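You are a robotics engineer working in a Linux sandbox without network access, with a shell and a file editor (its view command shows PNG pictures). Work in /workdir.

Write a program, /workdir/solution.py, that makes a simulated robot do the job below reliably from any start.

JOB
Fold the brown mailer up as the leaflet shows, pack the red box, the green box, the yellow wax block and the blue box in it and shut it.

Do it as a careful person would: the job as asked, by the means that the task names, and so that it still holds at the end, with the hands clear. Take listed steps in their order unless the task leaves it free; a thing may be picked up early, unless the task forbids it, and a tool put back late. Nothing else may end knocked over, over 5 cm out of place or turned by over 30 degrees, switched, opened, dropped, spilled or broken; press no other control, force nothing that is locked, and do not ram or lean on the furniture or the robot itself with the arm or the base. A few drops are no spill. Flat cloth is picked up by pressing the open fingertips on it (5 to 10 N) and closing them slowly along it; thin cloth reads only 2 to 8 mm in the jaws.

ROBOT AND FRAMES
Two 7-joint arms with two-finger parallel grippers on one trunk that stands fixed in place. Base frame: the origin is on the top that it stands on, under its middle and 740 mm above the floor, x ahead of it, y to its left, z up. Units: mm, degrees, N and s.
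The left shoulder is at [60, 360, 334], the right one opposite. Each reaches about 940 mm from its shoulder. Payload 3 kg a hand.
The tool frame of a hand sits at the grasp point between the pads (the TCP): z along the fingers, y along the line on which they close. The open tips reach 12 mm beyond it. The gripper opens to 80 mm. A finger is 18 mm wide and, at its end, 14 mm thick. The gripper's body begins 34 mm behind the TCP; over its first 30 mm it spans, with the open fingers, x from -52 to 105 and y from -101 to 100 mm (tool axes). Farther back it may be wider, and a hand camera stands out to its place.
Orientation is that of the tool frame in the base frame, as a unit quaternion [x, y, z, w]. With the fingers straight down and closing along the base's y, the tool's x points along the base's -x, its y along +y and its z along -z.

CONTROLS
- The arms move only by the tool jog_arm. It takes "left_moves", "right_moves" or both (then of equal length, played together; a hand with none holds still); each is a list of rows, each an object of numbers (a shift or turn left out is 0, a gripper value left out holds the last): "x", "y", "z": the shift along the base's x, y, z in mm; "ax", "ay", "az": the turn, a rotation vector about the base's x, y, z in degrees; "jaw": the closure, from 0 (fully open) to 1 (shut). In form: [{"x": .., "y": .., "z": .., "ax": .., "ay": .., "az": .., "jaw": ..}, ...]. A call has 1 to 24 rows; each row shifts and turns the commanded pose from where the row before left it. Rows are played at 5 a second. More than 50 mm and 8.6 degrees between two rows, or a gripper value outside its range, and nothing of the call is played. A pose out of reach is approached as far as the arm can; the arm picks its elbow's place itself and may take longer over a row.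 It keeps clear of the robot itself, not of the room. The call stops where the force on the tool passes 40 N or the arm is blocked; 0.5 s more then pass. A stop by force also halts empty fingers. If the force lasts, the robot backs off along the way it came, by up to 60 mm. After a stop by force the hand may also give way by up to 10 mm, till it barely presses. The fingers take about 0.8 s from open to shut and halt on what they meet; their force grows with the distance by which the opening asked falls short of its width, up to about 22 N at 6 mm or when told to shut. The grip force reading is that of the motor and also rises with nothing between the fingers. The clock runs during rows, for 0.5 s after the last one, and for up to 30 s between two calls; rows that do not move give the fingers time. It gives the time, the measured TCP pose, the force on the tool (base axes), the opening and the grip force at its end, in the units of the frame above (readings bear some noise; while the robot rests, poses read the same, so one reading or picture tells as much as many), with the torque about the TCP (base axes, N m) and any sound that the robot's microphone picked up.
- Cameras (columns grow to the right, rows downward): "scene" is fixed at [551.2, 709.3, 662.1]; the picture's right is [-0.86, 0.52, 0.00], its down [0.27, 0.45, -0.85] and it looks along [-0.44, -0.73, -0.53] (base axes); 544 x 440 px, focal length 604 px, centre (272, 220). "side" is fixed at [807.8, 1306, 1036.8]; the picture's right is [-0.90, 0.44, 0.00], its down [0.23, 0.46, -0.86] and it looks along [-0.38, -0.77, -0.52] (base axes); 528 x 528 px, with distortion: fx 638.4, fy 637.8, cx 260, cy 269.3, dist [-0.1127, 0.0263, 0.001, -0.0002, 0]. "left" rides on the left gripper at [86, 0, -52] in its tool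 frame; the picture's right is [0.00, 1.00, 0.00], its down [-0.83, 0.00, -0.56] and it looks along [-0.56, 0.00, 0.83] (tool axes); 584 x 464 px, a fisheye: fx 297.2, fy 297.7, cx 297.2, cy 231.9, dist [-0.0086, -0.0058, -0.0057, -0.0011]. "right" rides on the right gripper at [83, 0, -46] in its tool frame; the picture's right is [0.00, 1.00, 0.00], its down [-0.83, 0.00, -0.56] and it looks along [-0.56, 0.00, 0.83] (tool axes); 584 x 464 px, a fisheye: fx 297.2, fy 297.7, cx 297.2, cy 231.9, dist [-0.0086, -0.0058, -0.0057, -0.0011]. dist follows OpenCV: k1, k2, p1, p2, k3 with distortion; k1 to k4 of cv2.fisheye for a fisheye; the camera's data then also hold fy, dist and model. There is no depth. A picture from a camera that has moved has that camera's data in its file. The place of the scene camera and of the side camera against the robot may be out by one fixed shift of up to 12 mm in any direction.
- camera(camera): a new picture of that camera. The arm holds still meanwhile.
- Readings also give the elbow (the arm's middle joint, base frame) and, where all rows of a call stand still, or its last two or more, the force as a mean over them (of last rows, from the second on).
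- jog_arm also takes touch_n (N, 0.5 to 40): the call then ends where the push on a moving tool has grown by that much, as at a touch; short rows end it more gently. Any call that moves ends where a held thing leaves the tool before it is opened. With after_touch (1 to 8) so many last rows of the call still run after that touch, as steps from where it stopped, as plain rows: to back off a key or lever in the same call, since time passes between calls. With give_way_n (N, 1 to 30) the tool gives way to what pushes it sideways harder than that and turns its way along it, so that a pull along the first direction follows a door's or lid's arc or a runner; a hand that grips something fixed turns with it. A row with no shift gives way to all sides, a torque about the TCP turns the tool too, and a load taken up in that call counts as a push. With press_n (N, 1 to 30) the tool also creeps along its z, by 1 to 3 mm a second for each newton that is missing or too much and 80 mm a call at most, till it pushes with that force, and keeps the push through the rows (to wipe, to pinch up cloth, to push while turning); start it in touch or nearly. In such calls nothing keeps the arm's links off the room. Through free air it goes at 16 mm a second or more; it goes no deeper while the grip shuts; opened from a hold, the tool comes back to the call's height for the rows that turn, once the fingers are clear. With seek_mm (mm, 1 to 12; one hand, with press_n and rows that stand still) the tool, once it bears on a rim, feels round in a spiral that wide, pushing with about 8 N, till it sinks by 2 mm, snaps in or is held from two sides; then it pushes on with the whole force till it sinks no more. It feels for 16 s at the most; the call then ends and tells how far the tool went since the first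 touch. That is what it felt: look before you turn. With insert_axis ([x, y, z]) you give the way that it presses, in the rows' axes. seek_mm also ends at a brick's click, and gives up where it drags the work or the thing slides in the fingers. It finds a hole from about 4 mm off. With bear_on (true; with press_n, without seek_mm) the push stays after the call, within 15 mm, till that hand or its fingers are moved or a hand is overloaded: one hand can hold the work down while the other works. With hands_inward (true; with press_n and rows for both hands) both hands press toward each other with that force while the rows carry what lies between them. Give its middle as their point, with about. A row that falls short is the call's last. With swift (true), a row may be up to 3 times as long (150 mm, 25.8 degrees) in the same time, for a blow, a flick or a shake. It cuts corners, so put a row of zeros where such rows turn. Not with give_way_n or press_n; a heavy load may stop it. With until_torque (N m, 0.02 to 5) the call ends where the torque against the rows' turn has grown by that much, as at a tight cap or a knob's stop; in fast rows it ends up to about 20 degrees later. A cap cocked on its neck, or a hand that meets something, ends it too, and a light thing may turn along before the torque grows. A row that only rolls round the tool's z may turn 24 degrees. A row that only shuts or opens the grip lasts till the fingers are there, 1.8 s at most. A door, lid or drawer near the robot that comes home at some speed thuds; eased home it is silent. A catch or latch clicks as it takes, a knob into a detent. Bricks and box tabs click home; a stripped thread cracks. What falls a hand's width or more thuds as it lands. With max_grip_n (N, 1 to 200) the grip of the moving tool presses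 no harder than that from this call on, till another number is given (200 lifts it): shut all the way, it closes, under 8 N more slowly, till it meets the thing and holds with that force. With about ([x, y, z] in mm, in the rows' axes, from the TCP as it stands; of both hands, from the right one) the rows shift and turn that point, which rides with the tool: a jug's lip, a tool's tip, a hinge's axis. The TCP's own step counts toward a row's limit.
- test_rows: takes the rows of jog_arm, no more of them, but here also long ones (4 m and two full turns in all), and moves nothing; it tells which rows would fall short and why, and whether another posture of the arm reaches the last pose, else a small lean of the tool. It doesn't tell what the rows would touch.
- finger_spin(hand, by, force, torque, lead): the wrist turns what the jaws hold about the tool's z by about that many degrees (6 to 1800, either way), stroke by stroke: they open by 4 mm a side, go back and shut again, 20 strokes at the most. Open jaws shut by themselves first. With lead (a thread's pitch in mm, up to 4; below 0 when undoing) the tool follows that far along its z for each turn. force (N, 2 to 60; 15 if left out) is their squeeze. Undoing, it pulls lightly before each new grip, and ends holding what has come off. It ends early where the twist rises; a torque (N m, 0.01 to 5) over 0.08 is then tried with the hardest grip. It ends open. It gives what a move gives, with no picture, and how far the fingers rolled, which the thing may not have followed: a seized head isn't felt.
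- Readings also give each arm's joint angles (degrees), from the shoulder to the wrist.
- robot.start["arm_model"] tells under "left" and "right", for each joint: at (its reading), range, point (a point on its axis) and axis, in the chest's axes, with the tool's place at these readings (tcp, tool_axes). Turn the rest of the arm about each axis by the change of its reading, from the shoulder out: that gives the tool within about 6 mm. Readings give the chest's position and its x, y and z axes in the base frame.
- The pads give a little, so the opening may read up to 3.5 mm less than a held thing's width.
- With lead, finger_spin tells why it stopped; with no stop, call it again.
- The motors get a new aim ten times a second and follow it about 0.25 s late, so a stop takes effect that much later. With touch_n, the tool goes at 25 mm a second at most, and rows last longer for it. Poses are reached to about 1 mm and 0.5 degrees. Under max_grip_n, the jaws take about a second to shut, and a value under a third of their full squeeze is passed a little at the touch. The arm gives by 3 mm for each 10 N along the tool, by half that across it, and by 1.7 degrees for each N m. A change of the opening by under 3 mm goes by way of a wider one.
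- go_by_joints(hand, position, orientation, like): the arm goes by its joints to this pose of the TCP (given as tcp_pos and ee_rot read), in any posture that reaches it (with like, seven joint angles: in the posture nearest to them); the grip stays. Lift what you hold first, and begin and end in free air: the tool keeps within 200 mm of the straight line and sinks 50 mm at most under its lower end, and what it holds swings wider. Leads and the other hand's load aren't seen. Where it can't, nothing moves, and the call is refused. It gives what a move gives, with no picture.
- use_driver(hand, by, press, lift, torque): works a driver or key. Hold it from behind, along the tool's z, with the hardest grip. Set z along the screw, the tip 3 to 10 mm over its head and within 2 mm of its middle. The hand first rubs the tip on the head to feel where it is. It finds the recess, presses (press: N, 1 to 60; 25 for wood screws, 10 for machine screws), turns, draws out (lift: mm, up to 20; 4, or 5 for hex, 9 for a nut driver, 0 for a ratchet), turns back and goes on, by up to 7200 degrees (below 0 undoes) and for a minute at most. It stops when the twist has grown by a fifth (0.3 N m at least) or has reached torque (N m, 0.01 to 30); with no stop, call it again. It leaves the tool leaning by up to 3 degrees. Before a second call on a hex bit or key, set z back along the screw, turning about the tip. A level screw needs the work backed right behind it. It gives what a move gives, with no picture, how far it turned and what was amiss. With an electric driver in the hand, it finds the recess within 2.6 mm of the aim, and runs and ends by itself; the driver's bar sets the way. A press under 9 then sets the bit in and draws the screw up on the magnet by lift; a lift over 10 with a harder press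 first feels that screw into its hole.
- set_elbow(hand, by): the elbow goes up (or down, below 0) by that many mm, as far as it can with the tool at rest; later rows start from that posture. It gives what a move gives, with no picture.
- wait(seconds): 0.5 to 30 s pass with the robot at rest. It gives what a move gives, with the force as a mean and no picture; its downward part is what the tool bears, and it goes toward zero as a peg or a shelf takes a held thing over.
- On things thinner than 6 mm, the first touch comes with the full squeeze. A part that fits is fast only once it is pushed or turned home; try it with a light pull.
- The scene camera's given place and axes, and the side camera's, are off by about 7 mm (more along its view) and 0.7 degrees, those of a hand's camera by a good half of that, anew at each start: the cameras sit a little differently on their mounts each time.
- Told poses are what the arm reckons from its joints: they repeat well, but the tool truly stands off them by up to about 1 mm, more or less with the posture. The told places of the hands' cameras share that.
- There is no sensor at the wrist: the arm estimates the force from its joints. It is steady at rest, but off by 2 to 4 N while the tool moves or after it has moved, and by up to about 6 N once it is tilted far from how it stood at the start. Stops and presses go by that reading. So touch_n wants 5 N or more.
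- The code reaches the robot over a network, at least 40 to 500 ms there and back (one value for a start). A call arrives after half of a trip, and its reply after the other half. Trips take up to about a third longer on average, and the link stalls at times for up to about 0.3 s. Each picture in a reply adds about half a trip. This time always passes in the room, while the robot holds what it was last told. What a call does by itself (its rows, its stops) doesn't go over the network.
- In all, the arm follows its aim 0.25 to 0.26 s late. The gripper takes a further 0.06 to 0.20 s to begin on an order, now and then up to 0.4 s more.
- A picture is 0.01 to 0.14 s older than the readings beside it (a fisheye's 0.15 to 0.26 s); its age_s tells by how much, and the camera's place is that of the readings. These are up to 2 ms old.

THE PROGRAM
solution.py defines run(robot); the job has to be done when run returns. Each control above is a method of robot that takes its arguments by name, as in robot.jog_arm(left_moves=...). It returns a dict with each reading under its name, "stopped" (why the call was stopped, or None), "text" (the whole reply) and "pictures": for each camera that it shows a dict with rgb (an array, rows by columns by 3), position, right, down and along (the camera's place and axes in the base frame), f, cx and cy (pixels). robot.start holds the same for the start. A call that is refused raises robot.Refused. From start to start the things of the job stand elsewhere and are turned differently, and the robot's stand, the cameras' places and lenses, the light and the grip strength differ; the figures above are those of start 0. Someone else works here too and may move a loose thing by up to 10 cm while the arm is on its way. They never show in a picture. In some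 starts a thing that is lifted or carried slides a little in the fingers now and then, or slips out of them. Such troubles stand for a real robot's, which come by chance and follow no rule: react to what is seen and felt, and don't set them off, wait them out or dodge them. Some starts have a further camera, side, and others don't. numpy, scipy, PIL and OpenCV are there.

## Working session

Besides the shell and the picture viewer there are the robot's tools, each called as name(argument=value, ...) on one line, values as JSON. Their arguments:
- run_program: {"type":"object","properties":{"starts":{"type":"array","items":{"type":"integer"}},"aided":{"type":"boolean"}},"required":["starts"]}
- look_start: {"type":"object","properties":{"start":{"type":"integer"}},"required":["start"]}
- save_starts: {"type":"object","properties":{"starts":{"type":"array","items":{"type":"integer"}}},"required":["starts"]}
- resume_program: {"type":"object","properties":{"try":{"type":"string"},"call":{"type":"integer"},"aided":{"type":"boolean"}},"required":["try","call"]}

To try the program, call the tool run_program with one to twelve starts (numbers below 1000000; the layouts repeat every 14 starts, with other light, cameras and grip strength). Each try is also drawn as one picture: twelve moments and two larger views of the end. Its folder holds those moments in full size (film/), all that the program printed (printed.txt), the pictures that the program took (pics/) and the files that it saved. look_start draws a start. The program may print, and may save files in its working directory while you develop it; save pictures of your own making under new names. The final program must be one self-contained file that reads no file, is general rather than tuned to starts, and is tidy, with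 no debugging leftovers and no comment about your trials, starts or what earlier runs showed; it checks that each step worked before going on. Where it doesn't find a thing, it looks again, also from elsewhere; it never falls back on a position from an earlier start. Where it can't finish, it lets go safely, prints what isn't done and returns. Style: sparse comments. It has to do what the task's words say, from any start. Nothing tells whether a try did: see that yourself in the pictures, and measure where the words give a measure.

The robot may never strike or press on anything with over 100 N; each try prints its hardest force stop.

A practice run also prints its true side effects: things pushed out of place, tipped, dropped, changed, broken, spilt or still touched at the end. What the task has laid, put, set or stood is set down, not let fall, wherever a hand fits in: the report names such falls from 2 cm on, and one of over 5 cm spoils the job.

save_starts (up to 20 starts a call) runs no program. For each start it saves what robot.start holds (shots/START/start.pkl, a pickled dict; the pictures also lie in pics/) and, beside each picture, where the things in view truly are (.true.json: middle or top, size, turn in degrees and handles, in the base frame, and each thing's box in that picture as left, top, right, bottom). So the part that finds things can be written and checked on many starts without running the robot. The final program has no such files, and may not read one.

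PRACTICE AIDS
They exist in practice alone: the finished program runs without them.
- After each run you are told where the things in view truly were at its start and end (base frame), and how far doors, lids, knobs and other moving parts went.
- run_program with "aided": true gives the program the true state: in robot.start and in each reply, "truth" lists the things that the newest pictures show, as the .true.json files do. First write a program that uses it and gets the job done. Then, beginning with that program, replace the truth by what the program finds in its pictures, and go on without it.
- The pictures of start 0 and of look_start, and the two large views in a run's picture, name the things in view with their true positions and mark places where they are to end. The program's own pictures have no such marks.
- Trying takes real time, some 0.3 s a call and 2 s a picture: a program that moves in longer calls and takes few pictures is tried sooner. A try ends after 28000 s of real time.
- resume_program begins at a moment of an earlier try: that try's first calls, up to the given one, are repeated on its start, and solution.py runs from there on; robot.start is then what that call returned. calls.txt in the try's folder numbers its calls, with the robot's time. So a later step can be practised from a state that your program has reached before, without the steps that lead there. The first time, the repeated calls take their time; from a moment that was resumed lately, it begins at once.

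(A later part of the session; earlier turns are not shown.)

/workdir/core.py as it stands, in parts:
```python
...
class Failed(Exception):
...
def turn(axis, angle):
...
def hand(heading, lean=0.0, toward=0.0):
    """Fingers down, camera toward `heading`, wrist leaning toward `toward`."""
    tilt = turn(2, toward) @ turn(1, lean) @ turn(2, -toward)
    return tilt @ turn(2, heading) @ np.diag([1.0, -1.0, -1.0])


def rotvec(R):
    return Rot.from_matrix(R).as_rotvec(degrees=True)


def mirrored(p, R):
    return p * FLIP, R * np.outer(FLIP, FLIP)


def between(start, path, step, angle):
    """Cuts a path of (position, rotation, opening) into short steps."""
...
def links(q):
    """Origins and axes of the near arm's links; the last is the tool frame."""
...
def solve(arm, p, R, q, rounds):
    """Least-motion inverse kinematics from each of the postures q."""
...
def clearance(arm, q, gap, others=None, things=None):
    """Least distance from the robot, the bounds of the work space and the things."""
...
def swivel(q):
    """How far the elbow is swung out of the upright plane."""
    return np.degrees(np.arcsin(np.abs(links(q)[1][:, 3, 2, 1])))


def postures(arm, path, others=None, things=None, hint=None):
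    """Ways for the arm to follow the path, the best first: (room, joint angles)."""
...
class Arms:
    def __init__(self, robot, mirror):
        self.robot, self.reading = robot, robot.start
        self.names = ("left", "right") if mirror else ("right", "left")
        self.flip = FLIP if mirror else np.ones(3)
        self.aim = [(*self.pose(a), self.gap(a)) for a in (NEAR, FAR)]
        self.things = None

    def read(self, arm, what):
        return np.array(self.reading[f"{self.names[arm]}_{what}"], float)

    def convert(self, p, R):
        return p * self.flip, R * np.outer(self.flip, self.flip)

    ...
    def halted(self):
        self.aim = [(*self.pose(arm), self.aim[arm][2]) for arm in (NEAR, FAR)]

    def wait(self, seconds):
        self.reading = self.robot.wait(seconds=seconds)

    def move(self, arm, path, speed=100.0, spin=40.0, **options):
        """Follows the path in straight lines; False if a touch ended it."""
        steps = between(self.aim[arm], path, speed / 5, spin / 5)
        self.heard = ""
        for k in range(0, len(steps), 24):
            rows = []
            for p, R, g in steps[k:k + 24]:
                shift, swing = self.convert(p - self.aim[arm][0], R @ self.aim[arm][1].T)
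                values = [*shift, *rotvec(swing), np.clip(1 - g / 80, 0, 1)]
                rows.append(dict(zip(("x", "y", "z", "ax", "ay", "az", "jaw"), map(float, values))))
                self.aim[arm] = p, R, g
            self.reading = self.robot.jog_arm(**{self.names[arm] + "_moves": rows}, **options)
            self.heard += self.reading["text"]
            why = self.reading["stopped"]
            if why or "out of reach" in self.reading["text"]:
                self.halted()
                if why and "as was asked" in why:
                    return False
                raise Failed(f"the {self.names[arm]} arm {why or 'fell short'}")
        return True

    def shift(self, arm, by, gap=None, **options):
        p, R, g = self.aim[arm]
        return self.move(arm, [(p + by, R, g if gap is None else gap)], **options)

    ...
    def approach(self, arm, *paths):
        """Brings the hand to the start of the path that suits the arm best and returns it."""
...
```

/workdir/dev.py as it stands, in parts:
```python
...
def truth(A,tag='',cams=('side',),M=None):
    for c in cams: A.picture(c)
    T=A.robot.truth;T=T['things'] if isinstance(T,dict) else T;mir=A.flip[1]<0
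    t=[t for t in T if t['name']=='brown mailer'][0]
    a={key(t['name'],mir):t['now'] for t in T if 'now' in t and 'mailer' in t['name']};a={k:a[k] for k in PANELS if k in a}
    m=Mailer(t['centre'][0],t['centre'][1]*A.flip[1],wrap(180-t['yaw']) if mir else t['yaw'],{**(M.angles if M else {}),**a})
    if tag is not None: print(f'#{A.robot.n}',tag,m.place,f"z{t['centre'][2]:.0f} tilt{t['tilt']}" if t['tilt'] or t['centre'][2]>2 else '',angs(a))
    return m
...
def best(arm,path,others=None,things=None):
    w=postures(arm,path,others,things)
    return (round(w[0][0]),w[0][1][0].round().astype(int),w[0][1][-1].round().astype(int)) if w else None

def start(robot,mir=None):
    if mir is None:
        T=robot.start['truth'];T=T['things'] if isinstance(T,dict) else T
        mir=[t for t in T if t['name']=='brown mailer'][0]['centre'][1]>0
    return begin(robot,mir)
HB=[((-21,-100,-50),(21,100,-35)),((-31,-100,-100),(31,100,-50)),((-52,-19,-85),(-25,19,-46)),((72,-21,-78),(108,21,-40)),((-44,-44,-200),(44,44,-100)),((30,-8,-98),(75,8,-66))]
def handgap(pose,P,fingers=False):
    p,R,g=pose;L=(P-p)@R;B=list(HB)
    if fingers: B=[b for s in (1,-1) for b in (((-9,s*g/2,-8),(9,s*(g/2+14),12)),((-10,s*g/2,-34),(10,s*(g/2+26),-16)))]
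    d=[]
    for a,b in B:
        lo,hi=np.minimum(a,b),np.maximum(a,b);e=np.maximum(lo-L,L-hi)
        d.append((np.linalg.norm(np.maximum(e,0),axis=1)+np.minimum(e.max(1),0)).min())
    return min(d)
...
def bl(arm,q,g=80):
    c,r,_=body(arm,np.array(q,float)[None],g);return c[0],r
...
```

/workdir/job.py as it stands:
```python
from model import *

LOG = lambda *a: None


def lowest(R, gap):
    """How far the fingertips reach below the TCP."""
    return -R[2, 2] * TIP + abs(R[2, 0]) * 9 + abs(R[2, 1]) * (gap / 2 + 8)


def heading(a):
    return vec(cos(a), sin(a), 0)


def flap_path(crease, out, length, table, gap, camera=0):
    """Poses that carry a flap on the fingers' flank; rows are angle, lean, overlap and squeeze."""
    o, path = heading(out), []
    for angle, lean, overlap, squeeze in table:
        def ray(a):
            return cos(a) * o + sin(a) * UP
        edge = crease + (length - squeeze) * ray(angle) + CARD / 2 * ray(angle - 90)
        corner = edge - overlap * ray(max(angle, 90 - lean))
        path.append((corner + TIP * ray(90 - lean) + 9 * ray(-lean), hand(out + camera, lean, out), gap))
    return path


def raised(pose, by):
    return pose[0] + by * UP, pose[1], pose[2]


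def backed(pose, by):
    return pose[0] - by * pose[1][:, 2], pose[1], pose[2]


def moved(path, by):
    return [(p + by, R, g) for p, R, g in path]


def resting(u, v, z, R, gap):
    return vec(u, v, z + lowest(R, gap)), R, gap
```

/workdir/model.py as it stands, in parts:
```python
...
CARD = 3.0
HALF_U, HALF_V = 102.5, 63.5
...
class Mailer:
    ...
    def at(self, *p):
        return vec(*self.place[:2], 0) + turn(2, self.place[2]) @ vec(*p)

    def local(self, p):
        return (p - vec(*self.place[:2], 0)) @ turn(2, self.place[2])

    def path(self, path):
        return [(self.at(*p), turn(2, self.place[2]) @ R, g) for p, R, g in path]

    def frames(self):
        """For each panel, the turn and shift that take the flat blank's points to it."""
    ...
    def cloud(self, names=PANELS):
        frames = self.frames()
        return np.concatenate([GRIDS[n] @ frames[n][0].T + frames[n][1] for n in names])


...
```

```bash
cd /workdir && cat > opt.py <<'E'
"""offline trajectory optimiser: finds hand orientations for a fingertip path"""
from dev import *
from job import *
HLO=np.array([np.minimum(a,b) for a,b in HB],np.float32);HHI=np.array([np.maximum(a,b) for a,b in HB],np.float32)
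CORN=np.array([(x,y,z) for a,b in HB for x in (a[0],b[0]) for y in (a[1],b[1]) for z in (a[2],b[2])],float)
def hgap(p,R,P):
    L=((P-p[:,None])@R).astype(np.float32)[:,:,None]
    e=np.maximum(HLO-L,L-HHI);return np.maximum(np.maximum(e[...,0],e[...,1]),e[...,2]).min(1)
def hlt(R):
    a=-R[:,2];lean=np.degrees(np.arccos(np.clip(a[2],-1,1)));tw=np.degrees(np.arctan2(a[1],a[0]))
    x=(turn(2,tw)@turn(1,-lean)@turn(2,-tw)@R)[:,0];return round(np.degrees(np.arctan2(x[1],x[0]))),round(lean),round(tw)
def optimise(arm,M,clouds,task,q0,others,gap=0,margin=8,nfev=40):
    """task(p,R) -> residuals (n,k) with p,R in the mailer frame"""
    n=len(q0);Y=turn(2,M.place[2]);P=np.array(clouds)
    def pose(q):
        ps,Rs=links(q);p,R=ps[:,6],Rs[:,6]
        return mirrored(p,R) if arm==FAR else (p,R)
    def per(q):
        p,R=pose(q)
        return np.c_[task(M.local(p),Y.T@R),2*np.maximum(0,margin-hgap(p,R,P)),2*np.maximum(0,12-(R[:,2]@CORN.T).min(1)-p[:,2]),
            np.maximum(0,25-clearance(arm,q,gap,others)),np.maximum(0,25-np.minimum(q-LOW,HIGH-q)*vec(2,2,2,4,2,2,2)),.5*np.maximum(0,swivel(q)-20)]
    D=np.kron(np.diff(np.eye(n),axis=0),np.diag([.1,.2,.1,.2,.1,.1,.07]))
    q=q0.copy();lam=1.;cost=lambda q,r:(r**2).sum()+((D@q.ravel())**2).sum();r=per(q);c=cost(q,r)
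    for it in range(nfev):
        J=np.stack([(per(q+.05*e)-r)/.05 for e in np.eye(7)],-1)
        H=D.T@D;g=H@q.ravel()+np.einsum('nkj,nk->nj',J,r).ravel()
        for i in range(n): H[7*i:7*i+7,7*i:7*i+7]+=J[i].T@J[i]
        for _ in range(8):
            q1=q-np.linalg.solve(H+lam*np.eye(7*n),g).reshape(n,7);r1=per(q1);c1=cost(q1,r1)
            if c1<c: q,r,c=q1,r1,c1;lam/=3;break
            lam*=4
        else: break
    p,R=pose(q);return c,(r**2).sum(),q,M.local(p),Y.T@R
E
cat > t.py <<'E'
from opt import *
import sys
rng=np.random.default_rng(0)
KF=[((0,0,0),321),((6,4,3),318),((16,12,6),305),((28,22,8),295),((40,30,10),292),((50,37,12),290),((62,38,0),235),((75,27,0),170),((98,4,0),116),((118,4,0),116),((138,4,0),116)]
def contact(M,v):
    n='tuck' if v>250 else 'lid' if v>126.5 else 'back';R,t=M.frames()[n];return M.local(R@vec(0,v,7 if v>315 else -13)+t)
for place in eval(sys.argv[1]):
    M0=Mailer(*place,{'front':78})
    h=M0.path([resting(208,0,-3,hand(0),80)]);hq=postures(FAR,h)[0][1][0];oth=bl(FAR,hq)
    Ms=[Mailer(*place,{'front':78,'back':a,'lid':b,'tuck':c}) for (a,b,c),v in KF]
    T=np.array([contact(M,k[1]) for M,k in zip(Ms,KF)]);names=['back','lid','tuck']+[(n,s) for n in('wing','back ear') for s in(1,-1)]
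    clouds=[M.cloud(names)[::3] for M in Ms];first=np.r_[1,.3,np.zeros(len(KF)-2)]
    def task(p,R):
        e=p+4*R[:,:,2]-T
        return np.c_[e[:,1:],np.maximum(0,abs(e[:,0])-55),first[:,None]*150*np.c_[R[:,0,0],R[:,2,0],.3*R[:,2,1]]]
    res=[]
    for k in range(8):
        i=5
        while True:
            R=turn(2,place[2])@hand(rng.uniform(-180,180),rng.uniform(25,55),rng.uniform(20,160));w=postures(NEAR,[(M0.at(*T[i]),R,0)],oth)
            if w and w[0][0]>0 and handgap((M0.at(*T[7]),R,0),clouds[7])>-8: break
        q0=np.zeros((len(T),7));q0[i]=w[0][1][0]
        for j in list(range(i+1,len(T)))+list(range(i-1,-1,-1)):
            f=min(1,j/3);hd,ln,tw=hlt(R)
            q0[j]=solve(NEAR,M0.at(*T[j]),hand(hd,ln*f,tw),q0[j-np.sign(j-i)][None],15)[0][0]
        res.append(optimise(NEAR,M0,clouds,task,q0,oth,nfev=70))
    res.sort(key=lambda r:r[0]);c,v,q,p,R=res[0]
    print(place,[round(r[0]) for r in res],round(v),best(NEAR,M0.path([(a,b,0) for a,b in zip(p,R)]),oth))
    for j in (0,2,5,7,8,10): print('  ',p[j].round(),hlt(R[j]),q[j].round().astype(int))
E
export OMP_NUM_THREADS=1; time (python3 t.py "[(290,-170,90),(220,-170,90)]" > a.txt &  python3 t.py "[(150,-170,90),(260,-190,78)]" > b.txt; wait); cat a.txt b.txt
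```

```text
(290, -170, 90) [429, 486, 733, 921, 1028, 1175, 1348, 2640] 264 (-34, array([ 22, -31, 125, 170,  99,  30,  49]), array([-33, -36, 113, 171, -11,  16,  71]))
   [ -4. 324.  11.] (90, 6, 8) [-10 -19 151 169  96  13  45]
   [-25. 288. 100.] (112, 45, 41) [-35   4 151 167 -13  61 106]
   [ 38. 119. 217.] (98, 50, 43) [-58  22 145 159 -40  87 106]
   [ 34.  86. 110.] (111, 47, 55) [-59   4 137 165 -56  58 106]
   [-8. 71. 58.] (112, 46, 50) [-63 -10 135 168 -59  42 106]
   [-3. 35. 49.] (108, 41, 50) [-65 -14 128 166 -63  33 107]
(220, -170, 90) [243, 310, 464, 1209, 2423, 2588, 2631, 3216] 169 (9, array([112,  15,  17, 170,  19,   5, 109]), array([ 77,   7,  -3, 167, -57,  43, 110]))
   [ 16. 323.  10.] (90, 11, 5) [119  15  13 169  32   6 100]
   [  1. 288. 100.] (117, 33, 52) [106  -5  22 165  -7  52 106]
   [ 16. 120. 216.] (117, 61, 68) [107 -21   7 167 -35  86 106]
   [ 28.  87. 110.] (134, 58, 73) [100   0   2 168 -54  64 106]
   [27. 73. 60.] (138, 47, 72) [102   6 -11 169 -66  48 107]
   [ 5. 35. 49.] (109, 41, 47) [114   9 -38 168 -51  39 107]
(150, -170, 90) [94, 111, 235, 391, 414, 427, 1994, 2669] 34 (20, array([141,  18,  -8, 167, -29,  -6, -18]), array([118,  15, -10, 168, -50,  55,   1]))
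   [  5. 321.  13.] (-90, 0, 9) [141  18  -7 168 -23  -6 -23]
   [ 20. 288. 100.] (-103, 26, 78) [143  -2  -4 161 -18  45 -14]
   [  2. 121. 216.] (-103, 67, 76) [138 -13  -6 162 -31  94 -17]
   [-17.  87. 110.] (-104, 61, 73) [135   2 -11 168 -36  69 -11]
   [-24.  72.  58.] (-107, 58, 71) [132  13 -13 168 -41  56  -5]
   [-24.  36.  49.] (-112, 59, 68) [128  16 -18 168 -48  53  -1]
(260, -190, 78) [364, 388, 417, 478, 561, 685, 1011, 2608] 239 (-28, array([ 98,  17,  34, 174,  51,  -6,  93]), array([ 93,   8, -30, 167, -54,  40, 105]))
   [-48. 322.  13.] (90, 7, 6) [130  16  10 168  85   3  66]
   [-50. 288. 100.] (116, 35, 45) [115  -6   4 168  -3  54 107]
   [ 25. 119. 217.] (104, 46, 49) [ 94 -22  -5 161 -28  81 102]
   [ 14.  86. 110.] (111, 45, 54) [ 90  -5  -9 166 -42  59 106]
   [-8. 72. 58.] (116, 43, 51) [ 86   6 -13 168 -49  46 107]
   [-11.  35.  49.] (112, 40, 48) [ 81   8 -19 167 -56  41 107]
real	0m13.147s
user	0m25.197s
sys	0m0.226s
```

```bash
cd /workdir && cat > t.py <<'E'
from opt import *
import sys
rng=np.random.default_rng(0)
KF=[((0,0,0),321),((6,4,3),318),((16,12,6),305),((28,22,8),295),((40,30,10),292),((50,37,12),290),((62,38,0),235),((75,27,0),170),((98,4,0),116),((118,4,0),116),((138,4,0),116)]
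def contact(M,v):
    n='tuck' if v>250 else 'lid' if v>126.5 else 'back';R,t=M.frames()[n];return M.local(R@vec(0,v,7 if v>315 else -13)+t)
for place in eval(sys.argv[1]):
    M0=Mailer(*place,{'front':78})
    hs=[]
    for hd,ln in ((180,0),(180,10),(0,0),(0,15),(0,30),(0,40)):
        h=resting(-215,10,-3,hand(hd,ln,180),60);w=postures(NEAR,M0.path([raised(h,80),h]))
        if w: hs.append((round(w[0][0]),hd,ln,w[0][1][-1].round()))
    print(place,[h[:3] for h in hs]);hq=max(hs,key=lambda h:h[0])[3];oth=bl(NEAR,hq);print(hq)
    Ms=[Mailer(*place,{'front':78,'back':a,'lid':b,'tuck':c}) for (a,b,c),v in KF]
    T=np.array([contact(M,k[1]) for M,k in zip(Ms,KF)]);names=['back','lid','tuck']+[(n,s) for n in('wing','back ear') for s in(1,-1)]
    clouds=[M.cloud(names)[::3] for M in Ms];first=np.r_[1,.3,np.zeros(len(KF)-2)]
    def task(p,R):
        e=p+4*R[:,:,2]-T
        return np.c_[e[:,1:],np.maximum(0,abs(e[:,0]+50)-8),first[:,None]*150*np.c_[R[:,0,0],R[:,2,0],.3*R[:,2,1]]]
    res=[]
    for k in range(10):
        i=5
        while True:
            R=turn(2,place[2])@hand(rng.uniform(-180,180),rng.uniform(25,55),rng.uniform(20,160));w=postures(FAR,[(M0.at(*T[i]),R,0)],oth)
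            if w and w[0][0]>0 and handgap((M0.at(*T[7]),R,0),clouds[7])>-8: break
        q0=np.zeros((len(T),7));q0[i]=w[0][1][0]
        for j in list(range(i+1,len(T)))+list(range(i-1,-1,-1)):
            f=min(1,j/3);hd,ln,tw=hlt(R)
            q0[j]=solve(FAR,M0.at(*T[j]),hand(hd,ln*f,tw),q0[j-np.sign(j-i)][None],15)[0][0]
        res.append(optimise(FAR,M0,clouds,task,q0,oth,nfev=70))
    res.sort(key=lambda r:r[0]);c,v,q,p,R=res[0]
    print([round(r[0]) for r in res],round(v),best(FAR,M0.path([(a,b,0) for a,b in zip(p,R)]),oth))
    for j in (0,2,5,7,8,10): print('  ',p[j].round(),hlt(R[j]),q[j].round().astype(int))
E
export OMP_NUM_THREADS=1; time (python3 t.py "[(290,-170,90),(260,-170,90)]" > a.txt &  python3 t.py "[(290,-175,80),(270,-150,100)]" > b.txt; wait); cat a.txt b.txt
```

```text
(290, -170, 90) [(3, 180, 10), (17, 0, 15), (7, 0, 30), (13, 0, 40)]
[ -50.   27.   10.  159. -119.   -8. -193.]
[730, 1787, 1799, 1949, 2270, 3331, 3684, 4957, 5258, 8996] 668 (0, array([  77,   41,   14,  117,  -81,    7, -195]), array([  71,   34,   -1,  117, -113,   19, -155]))
   [-61. 319.  18.] (89, 22, -3) [  64   45   28  116  -89   15 -194]
   [-40. 286. 100.] (105, 27, 1) [  79   26    7  127  -81    2 -179]
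   [-39. 118. 218.] (126, 38, 40) [  77    9   -1  133  -75   16 -178]
   [-40.  86. 110.] (120, 46, 56) [  82   24   -4  125  -99   29 -160]
   [-40.  73.  60.] (126, 44, 56) [  79   31   -3  121 -104   28 -149]
   [-40.  35.  50.] (116, 40, 49) [  74   34   -4  117 -113   18 -155]
(260, -170, 90) [(0, 180, 10), (0, 0, 15), (6, 0, 30)]
[ -63.   38.   14.  151. -145.  -18. -175.]
[792, 936, 1607, 2101, 2317, 2784, 3125, 3506, 5135, 6452] 750 (14, array([  83,   42,   11,  114,  -89,    5, -184]), array([  77,   33,   -2,  120, -103,   27, -165]))
   [-62. 316.  20.] (89, 24, -4) [  68   45   26  115  -95   14 -185]
   [-49. 285. 101.] (108, 28, -19) [  63   32   25  125  -83    0 -178]
   [-40. 119. 218.] (133, 42, 44) [  79    8    3  133  -82   24 -162]
   [-41.  86. 111.] (115, 43, 56) [  81   23    0  126  -93   31 -169]
   [-40.  71.  58.] (116, 42, 57) [  80   31    0  122  -99   29 -162]
   [-41.  35.  49.] (112, 42, 57) [  78   33   -3  120 -103   26 -165]
(290, -175, 80) [(5, 180, 10), (0, 0, 15), (11, 0, 30), (5, 0, 40)]
[ -74.   38.   15.  157. -134.  -14. -187.]
[459, 700, 1297, 1640, 1955, 2910, 3217, 4090, 8948, 15451] 216 (-51, array([ 90,  34,   8, 127, -23,  16, 108]), array([104,  40, -34, 128, -28,  -8, 104]))
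   [-56. 324.  12.] (90, 4, 29) [-31 -47 138 123  62  31  50]
   [-57. 284. 100.] (33, 29, -1) [-65 -28 149 134 -66 -21  94]
   [-41. 119. 218.] (75, 37, 57) [-27 -20 105 140 -36   7  94]
   [-41.  86. 110.] (84, 33, 70) [-56 -32 133 132 -38   6 107]
   [-42.  73.  58.] (83, 31, 78) [-66 -38 142 127 -35   9 103]
   [-41.  35.  50.] (94, 29, 57) [-76 -40 147 128 -23  -8 100]
(270, -150, 100) [(7, 180, 0), (3, 180, 10), (13, 0, 30), (28, 0, 40)]
[ 45.  32. -53. 160.  81.  64.  -7.]
[1654, 2122, 2283, 2300, 2378, 2455, 2526, 2625, 4528, 6107] 1452 (-22, array([  56,   49,   41,  115,  -79,   31, -196]), array([  57,   38,   24,  115,  -77,   54, -121]))
   [-33. 321.  29.] (89, 16, 0) [  58   48   39  115  -78   29 -196]
   [-40. 293. 100.] (171, 32, 93) [  73   44   37   99  -55   75 -133]
   [-43. 120. 217.] (176, 50, 64) [  37   24   58  124  -83   68 -119]
   [-41.  87. 110.] (176, 55, 79) [  56   37   37  116  -85   78 -118]
   [-41.  77.  66.] (-173, 50, 90) [  57   44   35  109  -78   78 -115]
   [-42.  36.  50.] (-179, 39, 82) [  47   42   35  115  -83   61 -120]
real	0m12.890s
user	0m25.089s
sys	0m0.245s
```

```bash
cd /workdir
cat >> job.py <<'E'


WALL = [(0, 0, -0.7, 0), (0, 0, -0.7, 4.5), (3, 0, -0.7, 5), (10, 0, -0.7, 5.5), (20, 3, -0.7, 5.5),
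        (31, 8, -0.5, 5.5), (45, 16, 9, 4), (60, 20, 14, 3), (75, 22, 13, 2), (90, 24, 11, 0),
        (105, 25, 10, 0), (120, 25, 9, 0), (130, 25, 9, 0), (139, 25, 9, 0)]


def poke(u, v, z, lean, gap):
    """The fingers' flank at (u, v, z), wrist leaning toward the lid, camera toward the front."""
    R = hand(-90, lean, 90)
    return vec(u, v, z) - R @ vec(9, 0, TIP), R, gap


class Job:
    def __init__(self, arms):
        self.arms, self.box, self.holds = arms, None, {}

    def reach(self, arm, path, height=90):
        """Comes down to the first pose of a path that is given in the mailer's frame."""
        path = self.box.path(path)
        self.arms.things = cKDTree(self.box.cloud())
        self.arms.approach(arm, [raised(path[0], height)] + path)
        self.arms.move(arm, [raised(path[0], 12)], speed=150)
        self.arms.move(arm, path[:1], speed=25)
        return path

    def hold(self, arm, u, v, R, gap, depth=7):
        self.holds[arm] = self.reach(arm, [resting(u, v, CARD - depth, R, gap)])

    def bear_down(self):
        for arm, path in self.holds.items():
            self.arms.move(arm, path, speed=25)

    def let_go(self, arm, by=120):
        self.holds.pop(arm, None)
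        self.arms.move(arm, [backed(self.arms.aim[arm], by)], speed=150)

    def feel_edge(self, arm, path, out):
        """Touches the edge that the path begins at and returns the path, set right."""
        o = turn(2, self.box.place[2]) @ heading(out)
        path = self.reach(arm, moved(path[:1], 8 * heading(out)) + path)[1:]
        self.bear_down()
        if self.arms.move(arm, moved(path[:1], -8 * o), speed=7, touch_n=5):
            raise Failed("an edge of the mailer wasn't felt")
        self.bear_down()
        return moved(path, o * ((self.arms.pose(arm)[0] - path[0][0]) @ o))

    def front_wall(self):
        self.hold(FAR, 0, 35, hand(90, 15, 90), 80)
        path = self.feel_edge(NEAR, flap_path(vec(0, -HALF_V, CARD / 2), -90, 62.5, WALL, 60), -90)
        self.arms.move(NEAR, path[1:], speed=35)
        self.arms.wait(12)
        self.look("bent")
        self.arms.move(NEAR, path[-2:6:-1], speed=80)
        self.let_go(NEAR)
        self.let_go(FAR)
E
cat >> dev.py <<'E'
def devjob(robot,mir=None,angles={}):
    import job
    class D(job.Job):
        def look(s,tag='',*a,**k):
            s.box=truth(s.arms,tag,('side',),s.box or Mailer(0,0,0,angles))
        def show(s,arm,tag=''): show(s.arms,arm,tag,s.box)
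    j=D(start(robot,mir));j.look('start');return j
E
cat > solution.py <<'E'
import sys;sys.path.insert(0,'/workdir')
from dev import *
from job import *
def run(robot):
    j=devjob(robot);A=j.arms
    for a in (NEAR,FAR): A.shift(a,vec(0,0,120),speed=200)
    j.front_wall();j.look('rest')
    j.hold(FAR,208,0,hand(0),80);j.show(FAR)
    tab=[(307,.7,0),(303.5,.7,0),(302,5,0),(298,20,5),(290,45,12),(268,95,28),(225,150,45),(170,192,58),(112,208,66),(88,165,64),(76,110,62),(62,58,60),(42,52,60),(24,38,60)]
    path=j.feel_edge(NEAR,[poke(0,*r,40) for r in tab],90);j.show(NEAR)
    for a,b in ((1,4),(4,6),(6,8),(8,9),(9,11),(11,12),(12,14)):
        A.move(NEAR,path[a:b],speed=50);j.show(NEAR);j.look()
    A.wait(12)
    A.move(NEAR,[path[12],path[11],j.box.path([poke(0,100,75,60,40)])[0]]);j.look('rest')
E
```

```text
(no output)
```

run_program(starts=[9], aided=true)

```text
start 9: the program crashed; ended at 24 s after 14 calls; force stops 1, the hardest at 40 N; side effects: mailer is still touched; picture: runs/019_start9/film.png
truly, at the start (base frame, mm): brown mailer middle [174.0, -145.0, 2.0], turned 95.0 degrees; red box middle [72.0, 197.0, 22.0], turned 83.0 degrees; brown mailer inside top [170.0, -145.0, 3.0], turned 95.0 degrees; green box middle [4.0, 205.0, 22.0], turned 83.0 degrees; yellow wax block middle [203.0, 181.0, 21.0], turned 83.0 degrees; blue box middle [138.0, 189.0, 21.0], turned 83.0 degrees
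truly, at the end (base frame, mm): brown mailer middle [171.0, -146.0, 2.0], turned 95.0 degrees; red box middle [72.0, 197.0, 22.0], turned 83.0 degrees; brown mailer inside top [167.0, -146.0, 3.0], turned 95.0 degrees; green box middle [4.0, 205.0, 22.0], turned 83.0 degrees; yellow wax block middle [203.0, 181.0, 21.0], turned 83.0 degrees; blue box middle [138.0, 189.0, 21.0], turned 83.0 degrees; brown mailer front wall middle [266.0, -137.0, 2.0], turned to 1.2 degrees (shut 90.0, open 0.0); brown mailer back wall middle [76.0, -154.0, 2.0], turned to 0.0 degrees (shut 90.0, open 0.0); brown mailer left front ear middle [277.0, -265.0, 2.0], turned to 0.0 degrees (shut 90.0, open 0.0); brown mailer right front ear middle [253.0, -9.0, 2.0], turned to 0.0 degrees (shut 90.0, open 0.0); brown mailer left outer wall middle [183.0, -280.0, 2.0], turned to 0.0 degrees (shut 90.0, open 0.0); brown mailer right outer wall middle [159.0, -11.0, 2.0], turned to 0.1 degrees (shut 90.0, open 0.0); brown mailer left back ear middle [89.0, -282.0, 2.0], turned to 0.0 degrees (shut 90.0, open 0.0); brown mailer right back ear middle [66.0, -26.0, 2.0], turned to 0.0 degrees (shut 90.0, open 0.0); brown mailer lid middle [-18.0, -163.0, 2.0], turned to -0.0 degrees (shut 90.0, open 0.0); brown mailer left wall top middle [186.0, -315.0, 2.0], turned to -0.0 degrees (shut 90.0, open 0.0)
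truly, parts that move: brown mailer back wall turns from 90 (shut) to 0 (open) degrees: -0 at the start, -0 to -0 on the way, 0 at the end; brown mailer front wall turns from 90 (shut) to 0 (open) degrees: 0 at the start, 0 to 1.2 on the way, 1.2 at the end; brown mailer left outer wall turns from 90 (shut) to 0 (open) degrees: 0 at the start, 0 to 0 on the way, 0 at the end; brown mailer right outer wall turns from 90 (shut) to 0 (open) degrees: 0 at the start, 0 to 0.1 on the way, 0.1 at the end; brown mailer left back ear turns from 90 (shut) to 0 (open) degrees: 0 at the start, 0 to 0 on the way, 0 at the end; brown mailer right back ear turns from 90 (shut) to 0 (open) degrees: 0 at the start, 0 to 0 on the way, 0 at the end; brown mailer lid turns from 90 (shut) to 0 (open) degrees: 0 at the start, 0 to 0 on the way, -0 at the end; brown mailer left wall top turns from 90 (shut) to 0 (open) degrees: 0 at the start, 0 to 0 on the way, -0 at the end
#1 start [ 174. -145.   95.]  
  !posture off 7 [  91.   -5.  -53.  166.  -13.   17. -135.] [85.5, -4.2, -46.7, 166.1, -9.7, 17.1, -136.8]
  ! 14 jog_arm ['stopped in row 3 (left hand): the force on the tool passed its limit at 40 N (the readings are from after the stop)']
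Traceback (most recent call last):
  File "solution.py", line 7, in run
    j.front_wall();j.look('rest')
    ~~~~~~~~~~~~^^
  File "/workdir/job.py", line 91, in front_wall
    self.arms.move(NEAR, path[1:], speed=35)
    ~~~~~~~~~~~~~~^^^^^^^^^^^^^^^^^^^^^^^^^^
  File "/workdir/core.py", line 308, in move
    raise Failed(f"the {self.names[arm]} arm {why or 'fell short'}")
core.Failed: the right arm stopped in row 3 (left hand): the force on the tool passed its limit at 40 N (the readings are from after the stop); the commanded pose is now the measured one
```

```bash
cd /workdir && python3 - <<'E'
s=open('job.py').read()
s=s.replace('depth=7','depth=4.5').replace('''(0, 0, -0.7, 4.5), (3, 0, -0.7, 5), (10, 0, -0.7, 5.5), (20, 3, -0.7, 5.5),
        (31, 8, -0.5, 5.5)''','''(0, 0, -0.7, 3), (3, 0, -0.7, 3.8), (10, 0, -0.7, 4.5), (20, 3, -0.7, 5),
        (31, 8, -0.5, 5.5)''')
open('job.py','w').write(s)
E
```

```text
(no output)
```

run_program(starts=[9], aided=true)

```text
start 9: the program crashed; ended at 9 s after 6 calls; force stops 1, the hardest at 40 N; side effects: mailer is still touched; picture: runs/020_start9/film.png
truly, at the start (base frame, mm): brown mailer middle [174.0, -145.0, 2.0], turned 95.0 degrees; red box middle [72.0, 197.0, 22.0], turned 83.0 degrees; brown mailer inside top [170.0, -145.0, 3.0], turned 95.0 degrees; green box middle [4.0, 205.0, 22.0], turned 83.0 degrees; yellow wax block middle [203.0, 181.0, 21.0], turned 83.0 degrees; blue box middle [138.0, 189.0, 21.0], turned 83.0 degrees
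truly, at the end (base frame, mm): brown mailer middle [173.0, -144.0, 2.0], turned 95.0 degrees; red box middle [72.0, 197.0, 22.0], turned 83.0 degrees; brown mailer inside top [169.0, -145.0, 3.0], turned 95.0 degrees; green box middle [4.0, 205.0, 22.0], turned 83.0 degrees; yellow wax block middle [203.0, 181.0, 21.0], turned 83.0 degrees; blue box middle [138.0, 189.0, 21.0], turned 83.0 degrees; brown mailer back wall middle [78.0, -153.0, 2.0], turned to 0.0 degrees (shut 90.0, open 0.0); brown mailer front wall middle [268.0, -136.0, 2.0], turned to 0.0 degrees (shut 90.0, open 0.0); brown mailer left outer wall middle [185.0, -279.0, 2.0], turned to 0.0 degrees (shut 90.0, open 0.0); brown mailer right outer wall middle [161.0, -10.0, 2.0], turned to 0.0 degrees (shut 90.0, open 0.0); brown mailer left back ear middle [91.0, -281.0, 2.0], turned to 0.0 degrees (shut 90.0, open 0.0); brown mailer right back ear middle [68.0, -25.0, 2.0], turned to 0.0 degrees (shut 90.0, open 0.0); brown mailer lid middle [-15.0, -161.0, 2.0], turned to -0.0 degrees (shut 90.0, open 0.0); brown mailer left wall top middle [188.0, -314.0, 2.0], turned to -0.0 degrees (shut 90.0, open 0.0); brown mailer right wall top middle [158.0, 25.0, 2.0], turned to -0.0 degrees (shut 90.0, open 0.0); brown mailer left front ear middle [279.0, -264.0, 2.0], turned to 0.0 degrees (shut 90.0, open 0.0)
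truly, parts that move: brown mailer back wall turns from 90 (shut) to 0 (open) degrees: -0 at the start, -0 to -0 on the way, 0 at the end; brown mailer front wall turns from 90 (shut) to 0 (open) degrees: 0 at the start, 0 to 0 on the way, 0 at the end; brown mailer left outer wall turns from 90 (shut) to 0 (open) degrees: 0 at the start, 0 to 0 on the way, 0 at the end; brown mailer right outer wall turns from 90 (shut) to 0 (open) degrees: 0 at the start, 0 to 0 on the way, 0 at the end; brown mailer left back ear turns from 90 (shut) to 0 (open) degrees: 0 at the start, 0 to 0 on the way, 0 at the end; brown mailer right back ear turns from 90 (shut) to 0 (open) degrees: 0 at the start, 0 to 0 on the way, 0 at the end; brown mailer lid turns from 90 (shut) to 0 (open) degrees: 0 at the start, 0 to 0 on the way, -0 at the end; brown mailer left wall top turns from 90 (shut) to 0 (open) degrees: 0 at the start, 0 to 0 on the way, -0 at the end
#1 start [ 174. -145.   95.]  
  ! 6 jog_arm ['stopped in row 3 (left hand): the force on the tool passed its limit at 40 N (the readings are from after the stop)']
Traceback (most recent call last):
  File "solution.py", line 7, in run
    j.front_wall();j.look('rest')
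    ~~~~~~~~~~~~^^
  File "/workdir/job.py", line 89, in front_wall
    self.hold(FAR, 0, 35, hand(90, 15, 90), 80)
    ~~~~~~~~~^^^^^^^^^^^^^^^^^^^^^^^^^^^^^^^^^^
  File "/workdir/job.py", line 68, in hold
    self.holds[arm] = self.reach(arm, [resting(u, v, CARD - depth, R, gap)])
                      ~~~~~~~~~~^^^^^^^^^^^^^^^^^^^^^^^^^^^^^^^^^^^^^^^^^^^^
  File "/workdir/job.py", line 64, in reach
    self.arms.move(arm, path[:1], speed=25)
    ~~~~~~~~~~~~~~^^^^^^^^^^^^^^^^^^^^^^^^^
  File "/workdir/core.py", line 308, in move
    raise Failed(f"the {self.names[arm]} arm {why or 'fell short'}")
core.Failed: the left arm stopped in row 3 (left hand): the force on the tool passed its limit at 40 N (the readings are from after the stop); the commanded pose is now the measured one
```

```bash
cd /workdir && python3 - <<'E'
s=open('core.py').read()
a=s.index('    def move(self');b=s.index('    def shift(self')
s=s[:a]+'''    def jog(self, arm, steps, **options):
        rows = []
        for p, R, g in steps:
            shift, swing = self.convert(p - self.aim[arm][0], R @ self.aim[arm][1].T)
            values = [*shift, *rotvec(swing), np.clip(1 - g / 80, 0, 1)]
            rows.append(dict(zip(("x", "y", "z", "ax", "ay", "az", "jaw"), map(float, values))))
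            self.aim[arm] = p, R, g
        self.reading = self.robot.jog_arm(**{self.names[arm] + "_moves": rows}, **options)
        self.heard += self.reading["text"]
        why = self.reading["stopped"] or ("fell short" if "out of reach" in self.reading["text"] else None)
        if why:
            self.halted()
        return why

    def move(self, arm, path, speed=100.0, spin=40.0, jolts=0, **options):
        """Follows the path in straight lines, going on after so many jolts; False if a touch ended it."""
        while path:
            path = between(self.aim[arm], path, speed / 5, spin / 5)
            why = self.jog(arm, path[:24], **options)
            if not why:
                path = path[24:]
                continue
            # A stop takes the push off the other hand too.
            if 1 - arm in self.pressing:
                self.move(1 - arm, [self.pressing[1 - arm]], speed=6, jolts=2)
            if "as was asked" in why:
                return False
            if "force" not in why or jolts == 0:
                raise Failed(f"the {self.names[arm]} arm {why}")
            jolts -= 1
            path = path[np.argmin([np.linalg.norm(p - self.aim[arm][0]) for p, _, _ in path[:24]]):]
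        return True

'''+s[b:]
s=s.replace("        self.things = None\n","        self.things, self.pressing, self.heard = None, {}, \"\"\n")
open('core.py','w').write(s)
s=open('job.py').read()
a=s.index('    def __init__(self, arms)');b=s.index('    def front_wall')
s=s[:a]+'''    def __init__(self, arms):
        self.arms, self.box = arms, None

    def reach(self, arm, path, height=90, slow=4):
        """Comes down to the first pose of a path that is given in the mailer's frame."""
        path = self.box.path(path)
        self.arms.things = cKDTree(self.box.cloud())
        self.arms.approach(arm, [raised(path[0], height)] + path)
        self.arms.move(arm, [raised(path[0], slow + 6), raised(path[0], slow)], speed=150)
        self.arms.move(arm, path[:1], speed=7, jolts=2)
        return path

    def hold(self, arm, u, v, R, gap, depth=5):
        self.arms.pressing[arm] = self.reach(arm, [resting(u, v, CARD - depth, R, gap)], slow=depth + 3)[0]

    def let_go(self, arm, by=120):
        self.arms.pressing.pop(arm, None)
        self.arms.move(arm, [backed(self.arms.aim[arm], by)], speed=150)

    def feel_edge(self, arm, path, out):
        """Touches the edge that the path begins at and returns the path, set right."""
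        o = turn(2, self.box.place[2]) @ heading(out)
        path = self.reach(arm, moved(path[:1], 8 * heading(out)) + path)[1:]
        if self.arms.move(arm, moved(path[:1], -8 * o), speed=7, jolts=2, touch_n=5):
            raise Failed("an edge of the mailer wasn't felt")
        return moved(path, o * ((self.arms.pose(arm)[0] - path[0][0]) @ o))

'''+s[b:]
s=s.replace("path[1:], speed=35)","path[1:], speed=35, jolts=3)")
open('job.py','w').write(s)
E
sed -i 's/speed=50)/speed=50,jolts=2)/' solution.py
```

```text
(no output)
```

run_program(starts=[9], aided=true)

```text
start 9: the program crashed; ended at 23 s after 12 calls; force stops 0; side effects: mailer is still touched; picture: runs/021_start9/film.png
truly, at the start (base frame, mm): brown mailer middle [174.0, -145.0, 2.0], turned 95.0 degrees; red box middle [72.0, 197.0, 22.0], turned 83.0 degrees; brown mailer inside top [170.0, -145.0, 3.0], turned 95.0 degrees; green box middle [4.0, 205.0, 22.0], turned 83.0 degrees; yellow wax block middle [203.0, 181.0, 21.0], turned 83.0 degrees; blue box middle [138.0, 189.0, 21.0], turned 83.0 degrees
truly, at the end (base frame, mm): brown mailer middle [173.0, -145.0, 2.0], turned 95.0 degrees; red box middle [72.0, 197.0, 22.0], turned 83.0 degrees; brown mailer inside top [169.0, -145.0, 3.0], turned 95.0 degrees; green box middle [4.0, 205.0, 22.0], turned 83.0 degrees; yellow wax block middle [203.0, 181.0, 21.0], turned 83.0 degrees; blue box middle [138.0, 189.0, 21.0], turned 83.0 degrees; brown mailer front wall middle [268.0, -137.0, 2.0], turned to 0.0 degrees (shut 90.0, open 0.0); brown mailer back wall middle [78.0, -154.0, 2.0], turned to 0.0 degrees (shut 90.0, open 0.0); brown mailer right front ear middle [256.0, -9.0, 2.0],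 turned to 0.0 degrees (shut 90.0, open 0.0); brown mailer left front ear middle [279.0, -265.0, 2.0], turned to 0.0 degrees (shut 90.0, open 0.0); brown mailer left outer wall middle [185.0, -280.0, 2.0], turned to 0.0 degrees (shut 90.0, open 0.0); brown mailer right outer wall middle [162.0, -11.0, 2.0], turned to 0.0 degrees (shut 90.0, open 0.0); brown mailer left back ear middle [91.0, -281.0, 2.0], turned to 0.0 degrees (shut 90.0, open 0.0); brown mailer right back ear middle [68.0, -25.0, 2.0], turned to 0.0 degrees (shut 90.0, open 0.0); brown mailer lid middle [-15.0, -162.0, 2.0], turned to 0.0 degrees (shut 90.0, open 0.0); brown mailer left wall top middle [188.0, -314.0, 2.0], turned to -0.0 degrees (shut 90.0, open 0.0)
truly, parts that move: brown mailer back wall turns from 90 (shut) to 0 (open) degrees: -0 at the start, -0 to -0 on the way, 0 at the end; brown mailer front wall turns from 90 (shut) to 0 (open) degrees: 0 at the start, 0 to 0 on the way, 0 at the end; brown mailer left outer wall turns from 90 (shut) to 0 (open) degrees: 0 at the start, 0 to 0 on the way, 0 at the end; brown mailer right outer wall turns from 90 (shut) to 0 (open) degrees: 0 at the start, 0 to 0 on the way, 0 at the end; brown mailer left back ear turns from 90 (shut) to 0 (open) degrees: 0 at the start, 0 to 0 on the way, 0 at the end; brown mailer right back ear turns from 90 (shut) to 0 (open) degrees: 0 at the start, 0 to 0 on the way, 0 at the end; brown mailer lid turns from 90 (shut) to 0 (open) degrees: 0 at the start, 0 to 0 on the way, 0 at the end; brown mailer left wall top turns from 90 (shut) to 0 (open) degrees: 0 at the start, 0 to 0 on the way, -0 at the end
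#1 start [ 174. -145.   95.]  
  !posture off 7 [  88.   -4.  -50.  166.  -12.   17. -135.] [80.9, -3.8, -41.8, 166.3, -9.1, 16.5, -137.3]
  ! 11 jog_arm ['stopped in row 2 (left hand): the arm was blocked (hand on something outside)']
Traceback (most recent call last):
  File "solution.py", line 7, in run
    j.front_wall();j.look('rest')
    ~~~~~~~~~~~~^^
  File "/workdir/job.py", line 84, in front_wall
    path = self.feel_edge(NEAR, flap_path(vec(0, -HALF_V, CARD / 2), -90, 62.5, WALL, 60), -90)
  File "/workdir/job.py", line 78, in feel_edge
    if self.arms.move(arm, moved(path[:1], -8 * o), speed=7, jolts=2, touch_n=5):
       ~~~~~~~~~~~~~~^^^^^^^^^^^^^^^^^^^^^^^^^^^^^^^^^^^^^^^^^^^^^^^^^^^^^^^^^^^
  File "/workdir/core.py", line 318, in move
    raise Failed(f"the {self.names[arm]} arm {why}")
core.Failed: the right arm stopped in row 2 (left hand): the arm was blocked (hand on something outside); the commanded pose is now the measured one
```

```bash
cd /workdir && python3 - <<'E'
s=open('core.py').read()
s=s.replace('''            # A stop takes the push off the other hand too.
            if 1 - arm in self.pressing:
                self.move(1 - arm, [self.pressing[1 - arm]], speed=6, jolts=2)
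''','').replace('''            jolts -= 1
''','''            if 1 - arm in self.pressing:
                self.press(1 - arm, self.pressing[1 - arm])
            jolts -= 1
''').replace('''    def shift(self''','''    def press(self, arm, force):
        for _ in range(3):
            why = self.jog(arm, [self.aim[arm]] * 7, press_n=force, bear_on=True, insert_axis=[0, 0, -1])
            self.aim[arm] = (*self.pose(arm), self.aim[arm][2])
            if not why:
                self.pressing[arm] = force
                return
        raise Failed(f"the {self.names[arm]} arm {why}")

    def shift(self''')
open('core.py','w').write(s)
s=open('job.py').read()
a=s.index('    def hold');b=s.index('    def feel_edge')
s=s[:a]+'''    def hold(self, arm, u, v, R, gap, force=14):
        self.reach(arm, [resting(u, v, CARD - 1.5, R, gap)], slow=5)
        self.arms.press(arm, force)

    def let_go(self, arm, by=120):
        self.arms.move(arm, [backed(self.arms.aim[arm], by)], speed=150)
        if self.arms.pressing.pop(arm, None):
            self.arms.aim[arm] = (*self.arms.pose(arm), self.arms.aim[arm][2])

'''+s[b:]
open('job.py','w').write(s)
E
```

```text
(no output)
```

run_program(starts=[9], aided=true)

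```text
start 9: the program crashed; ended at 3 s after 3 calls; force stops 0; side effects: none; picture: runs/022_start9/film.png
truly, at the start (base frame, mm): brown mailer middle [174.0, -145.0, 2.0], turned 95.0 degrees; red box middle [72.0, 197.0, 22.0], turned 83.0 degrees; brown mailer inside top [170.0, -145.0, 3.0], turned 95.0 degrees; green box middle [4.0, 205.0, 22.0], turned 83.0 degrees; yellow wax block middle [203.0, 181.0, 21.0], turned 83.0 degrees; blue box middle [138.0, 189.0, 21.0], turned 83.0 degrees
truly, at the end (base frame, mm): brown mailer middle [174.0, -145.0, 2.0], turned 95.0 degrees; red box middle [72.0, 197.0, 22.0], turned 83.0 degrees; brown mailer inside top [170.0, -145.0, 3.0], turned 95.0 degrees; green box middle [4.0, 205.0, 22.0], turned 83.0 degrees; yellow wax block middle [203.0, 181.0, 21.0], turned 83.0 degrees; blue box middle [138.0, 189.0, 21.0], turned 83.0 degrees
#1 start [ 174. -145.   95.]  
Traceback (most recent call last):
  File "solution.py", line 7, in run
    j.front_wall();j.look('rest')
    ~~~~~~~~~~~~^^
  File "/workdir/job.py", line 85, in front_wall
    self.hold(FAR, 0, 35, hand(90, 15, 90), 80)
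    ~~~~~~~~~^^^^^^^^^^^^^^^^^^^^^^^^^^^^^^^^^^
  File "/workdir/job.py", line 68, in hold
    self.reach(arm, [resting(u, v, CARD - 1.5, R, gap)], slow=5)
    ~~~~~~~~~~^^^^^^^^^^^^^^^^^^^^^^^^^^^^^^^^^^^^^^^^^^^^^^^^^^
  File "/workdir/job.py", line 62, in reach
    self.arms.approach(arm, [raised(path[0], height)] + path)
    ~~~~~~~~~~~~~~~~~~^^^^^^^^^^^^^^^^^^^^^^^^^^^^^^^^^^^^^^^
  File "/workdir/core.py", line 364, in approach
    raise Failed(f"the {self.names[arm]} arm finds no free way")
core.Failed: the left arm finds no free way
```

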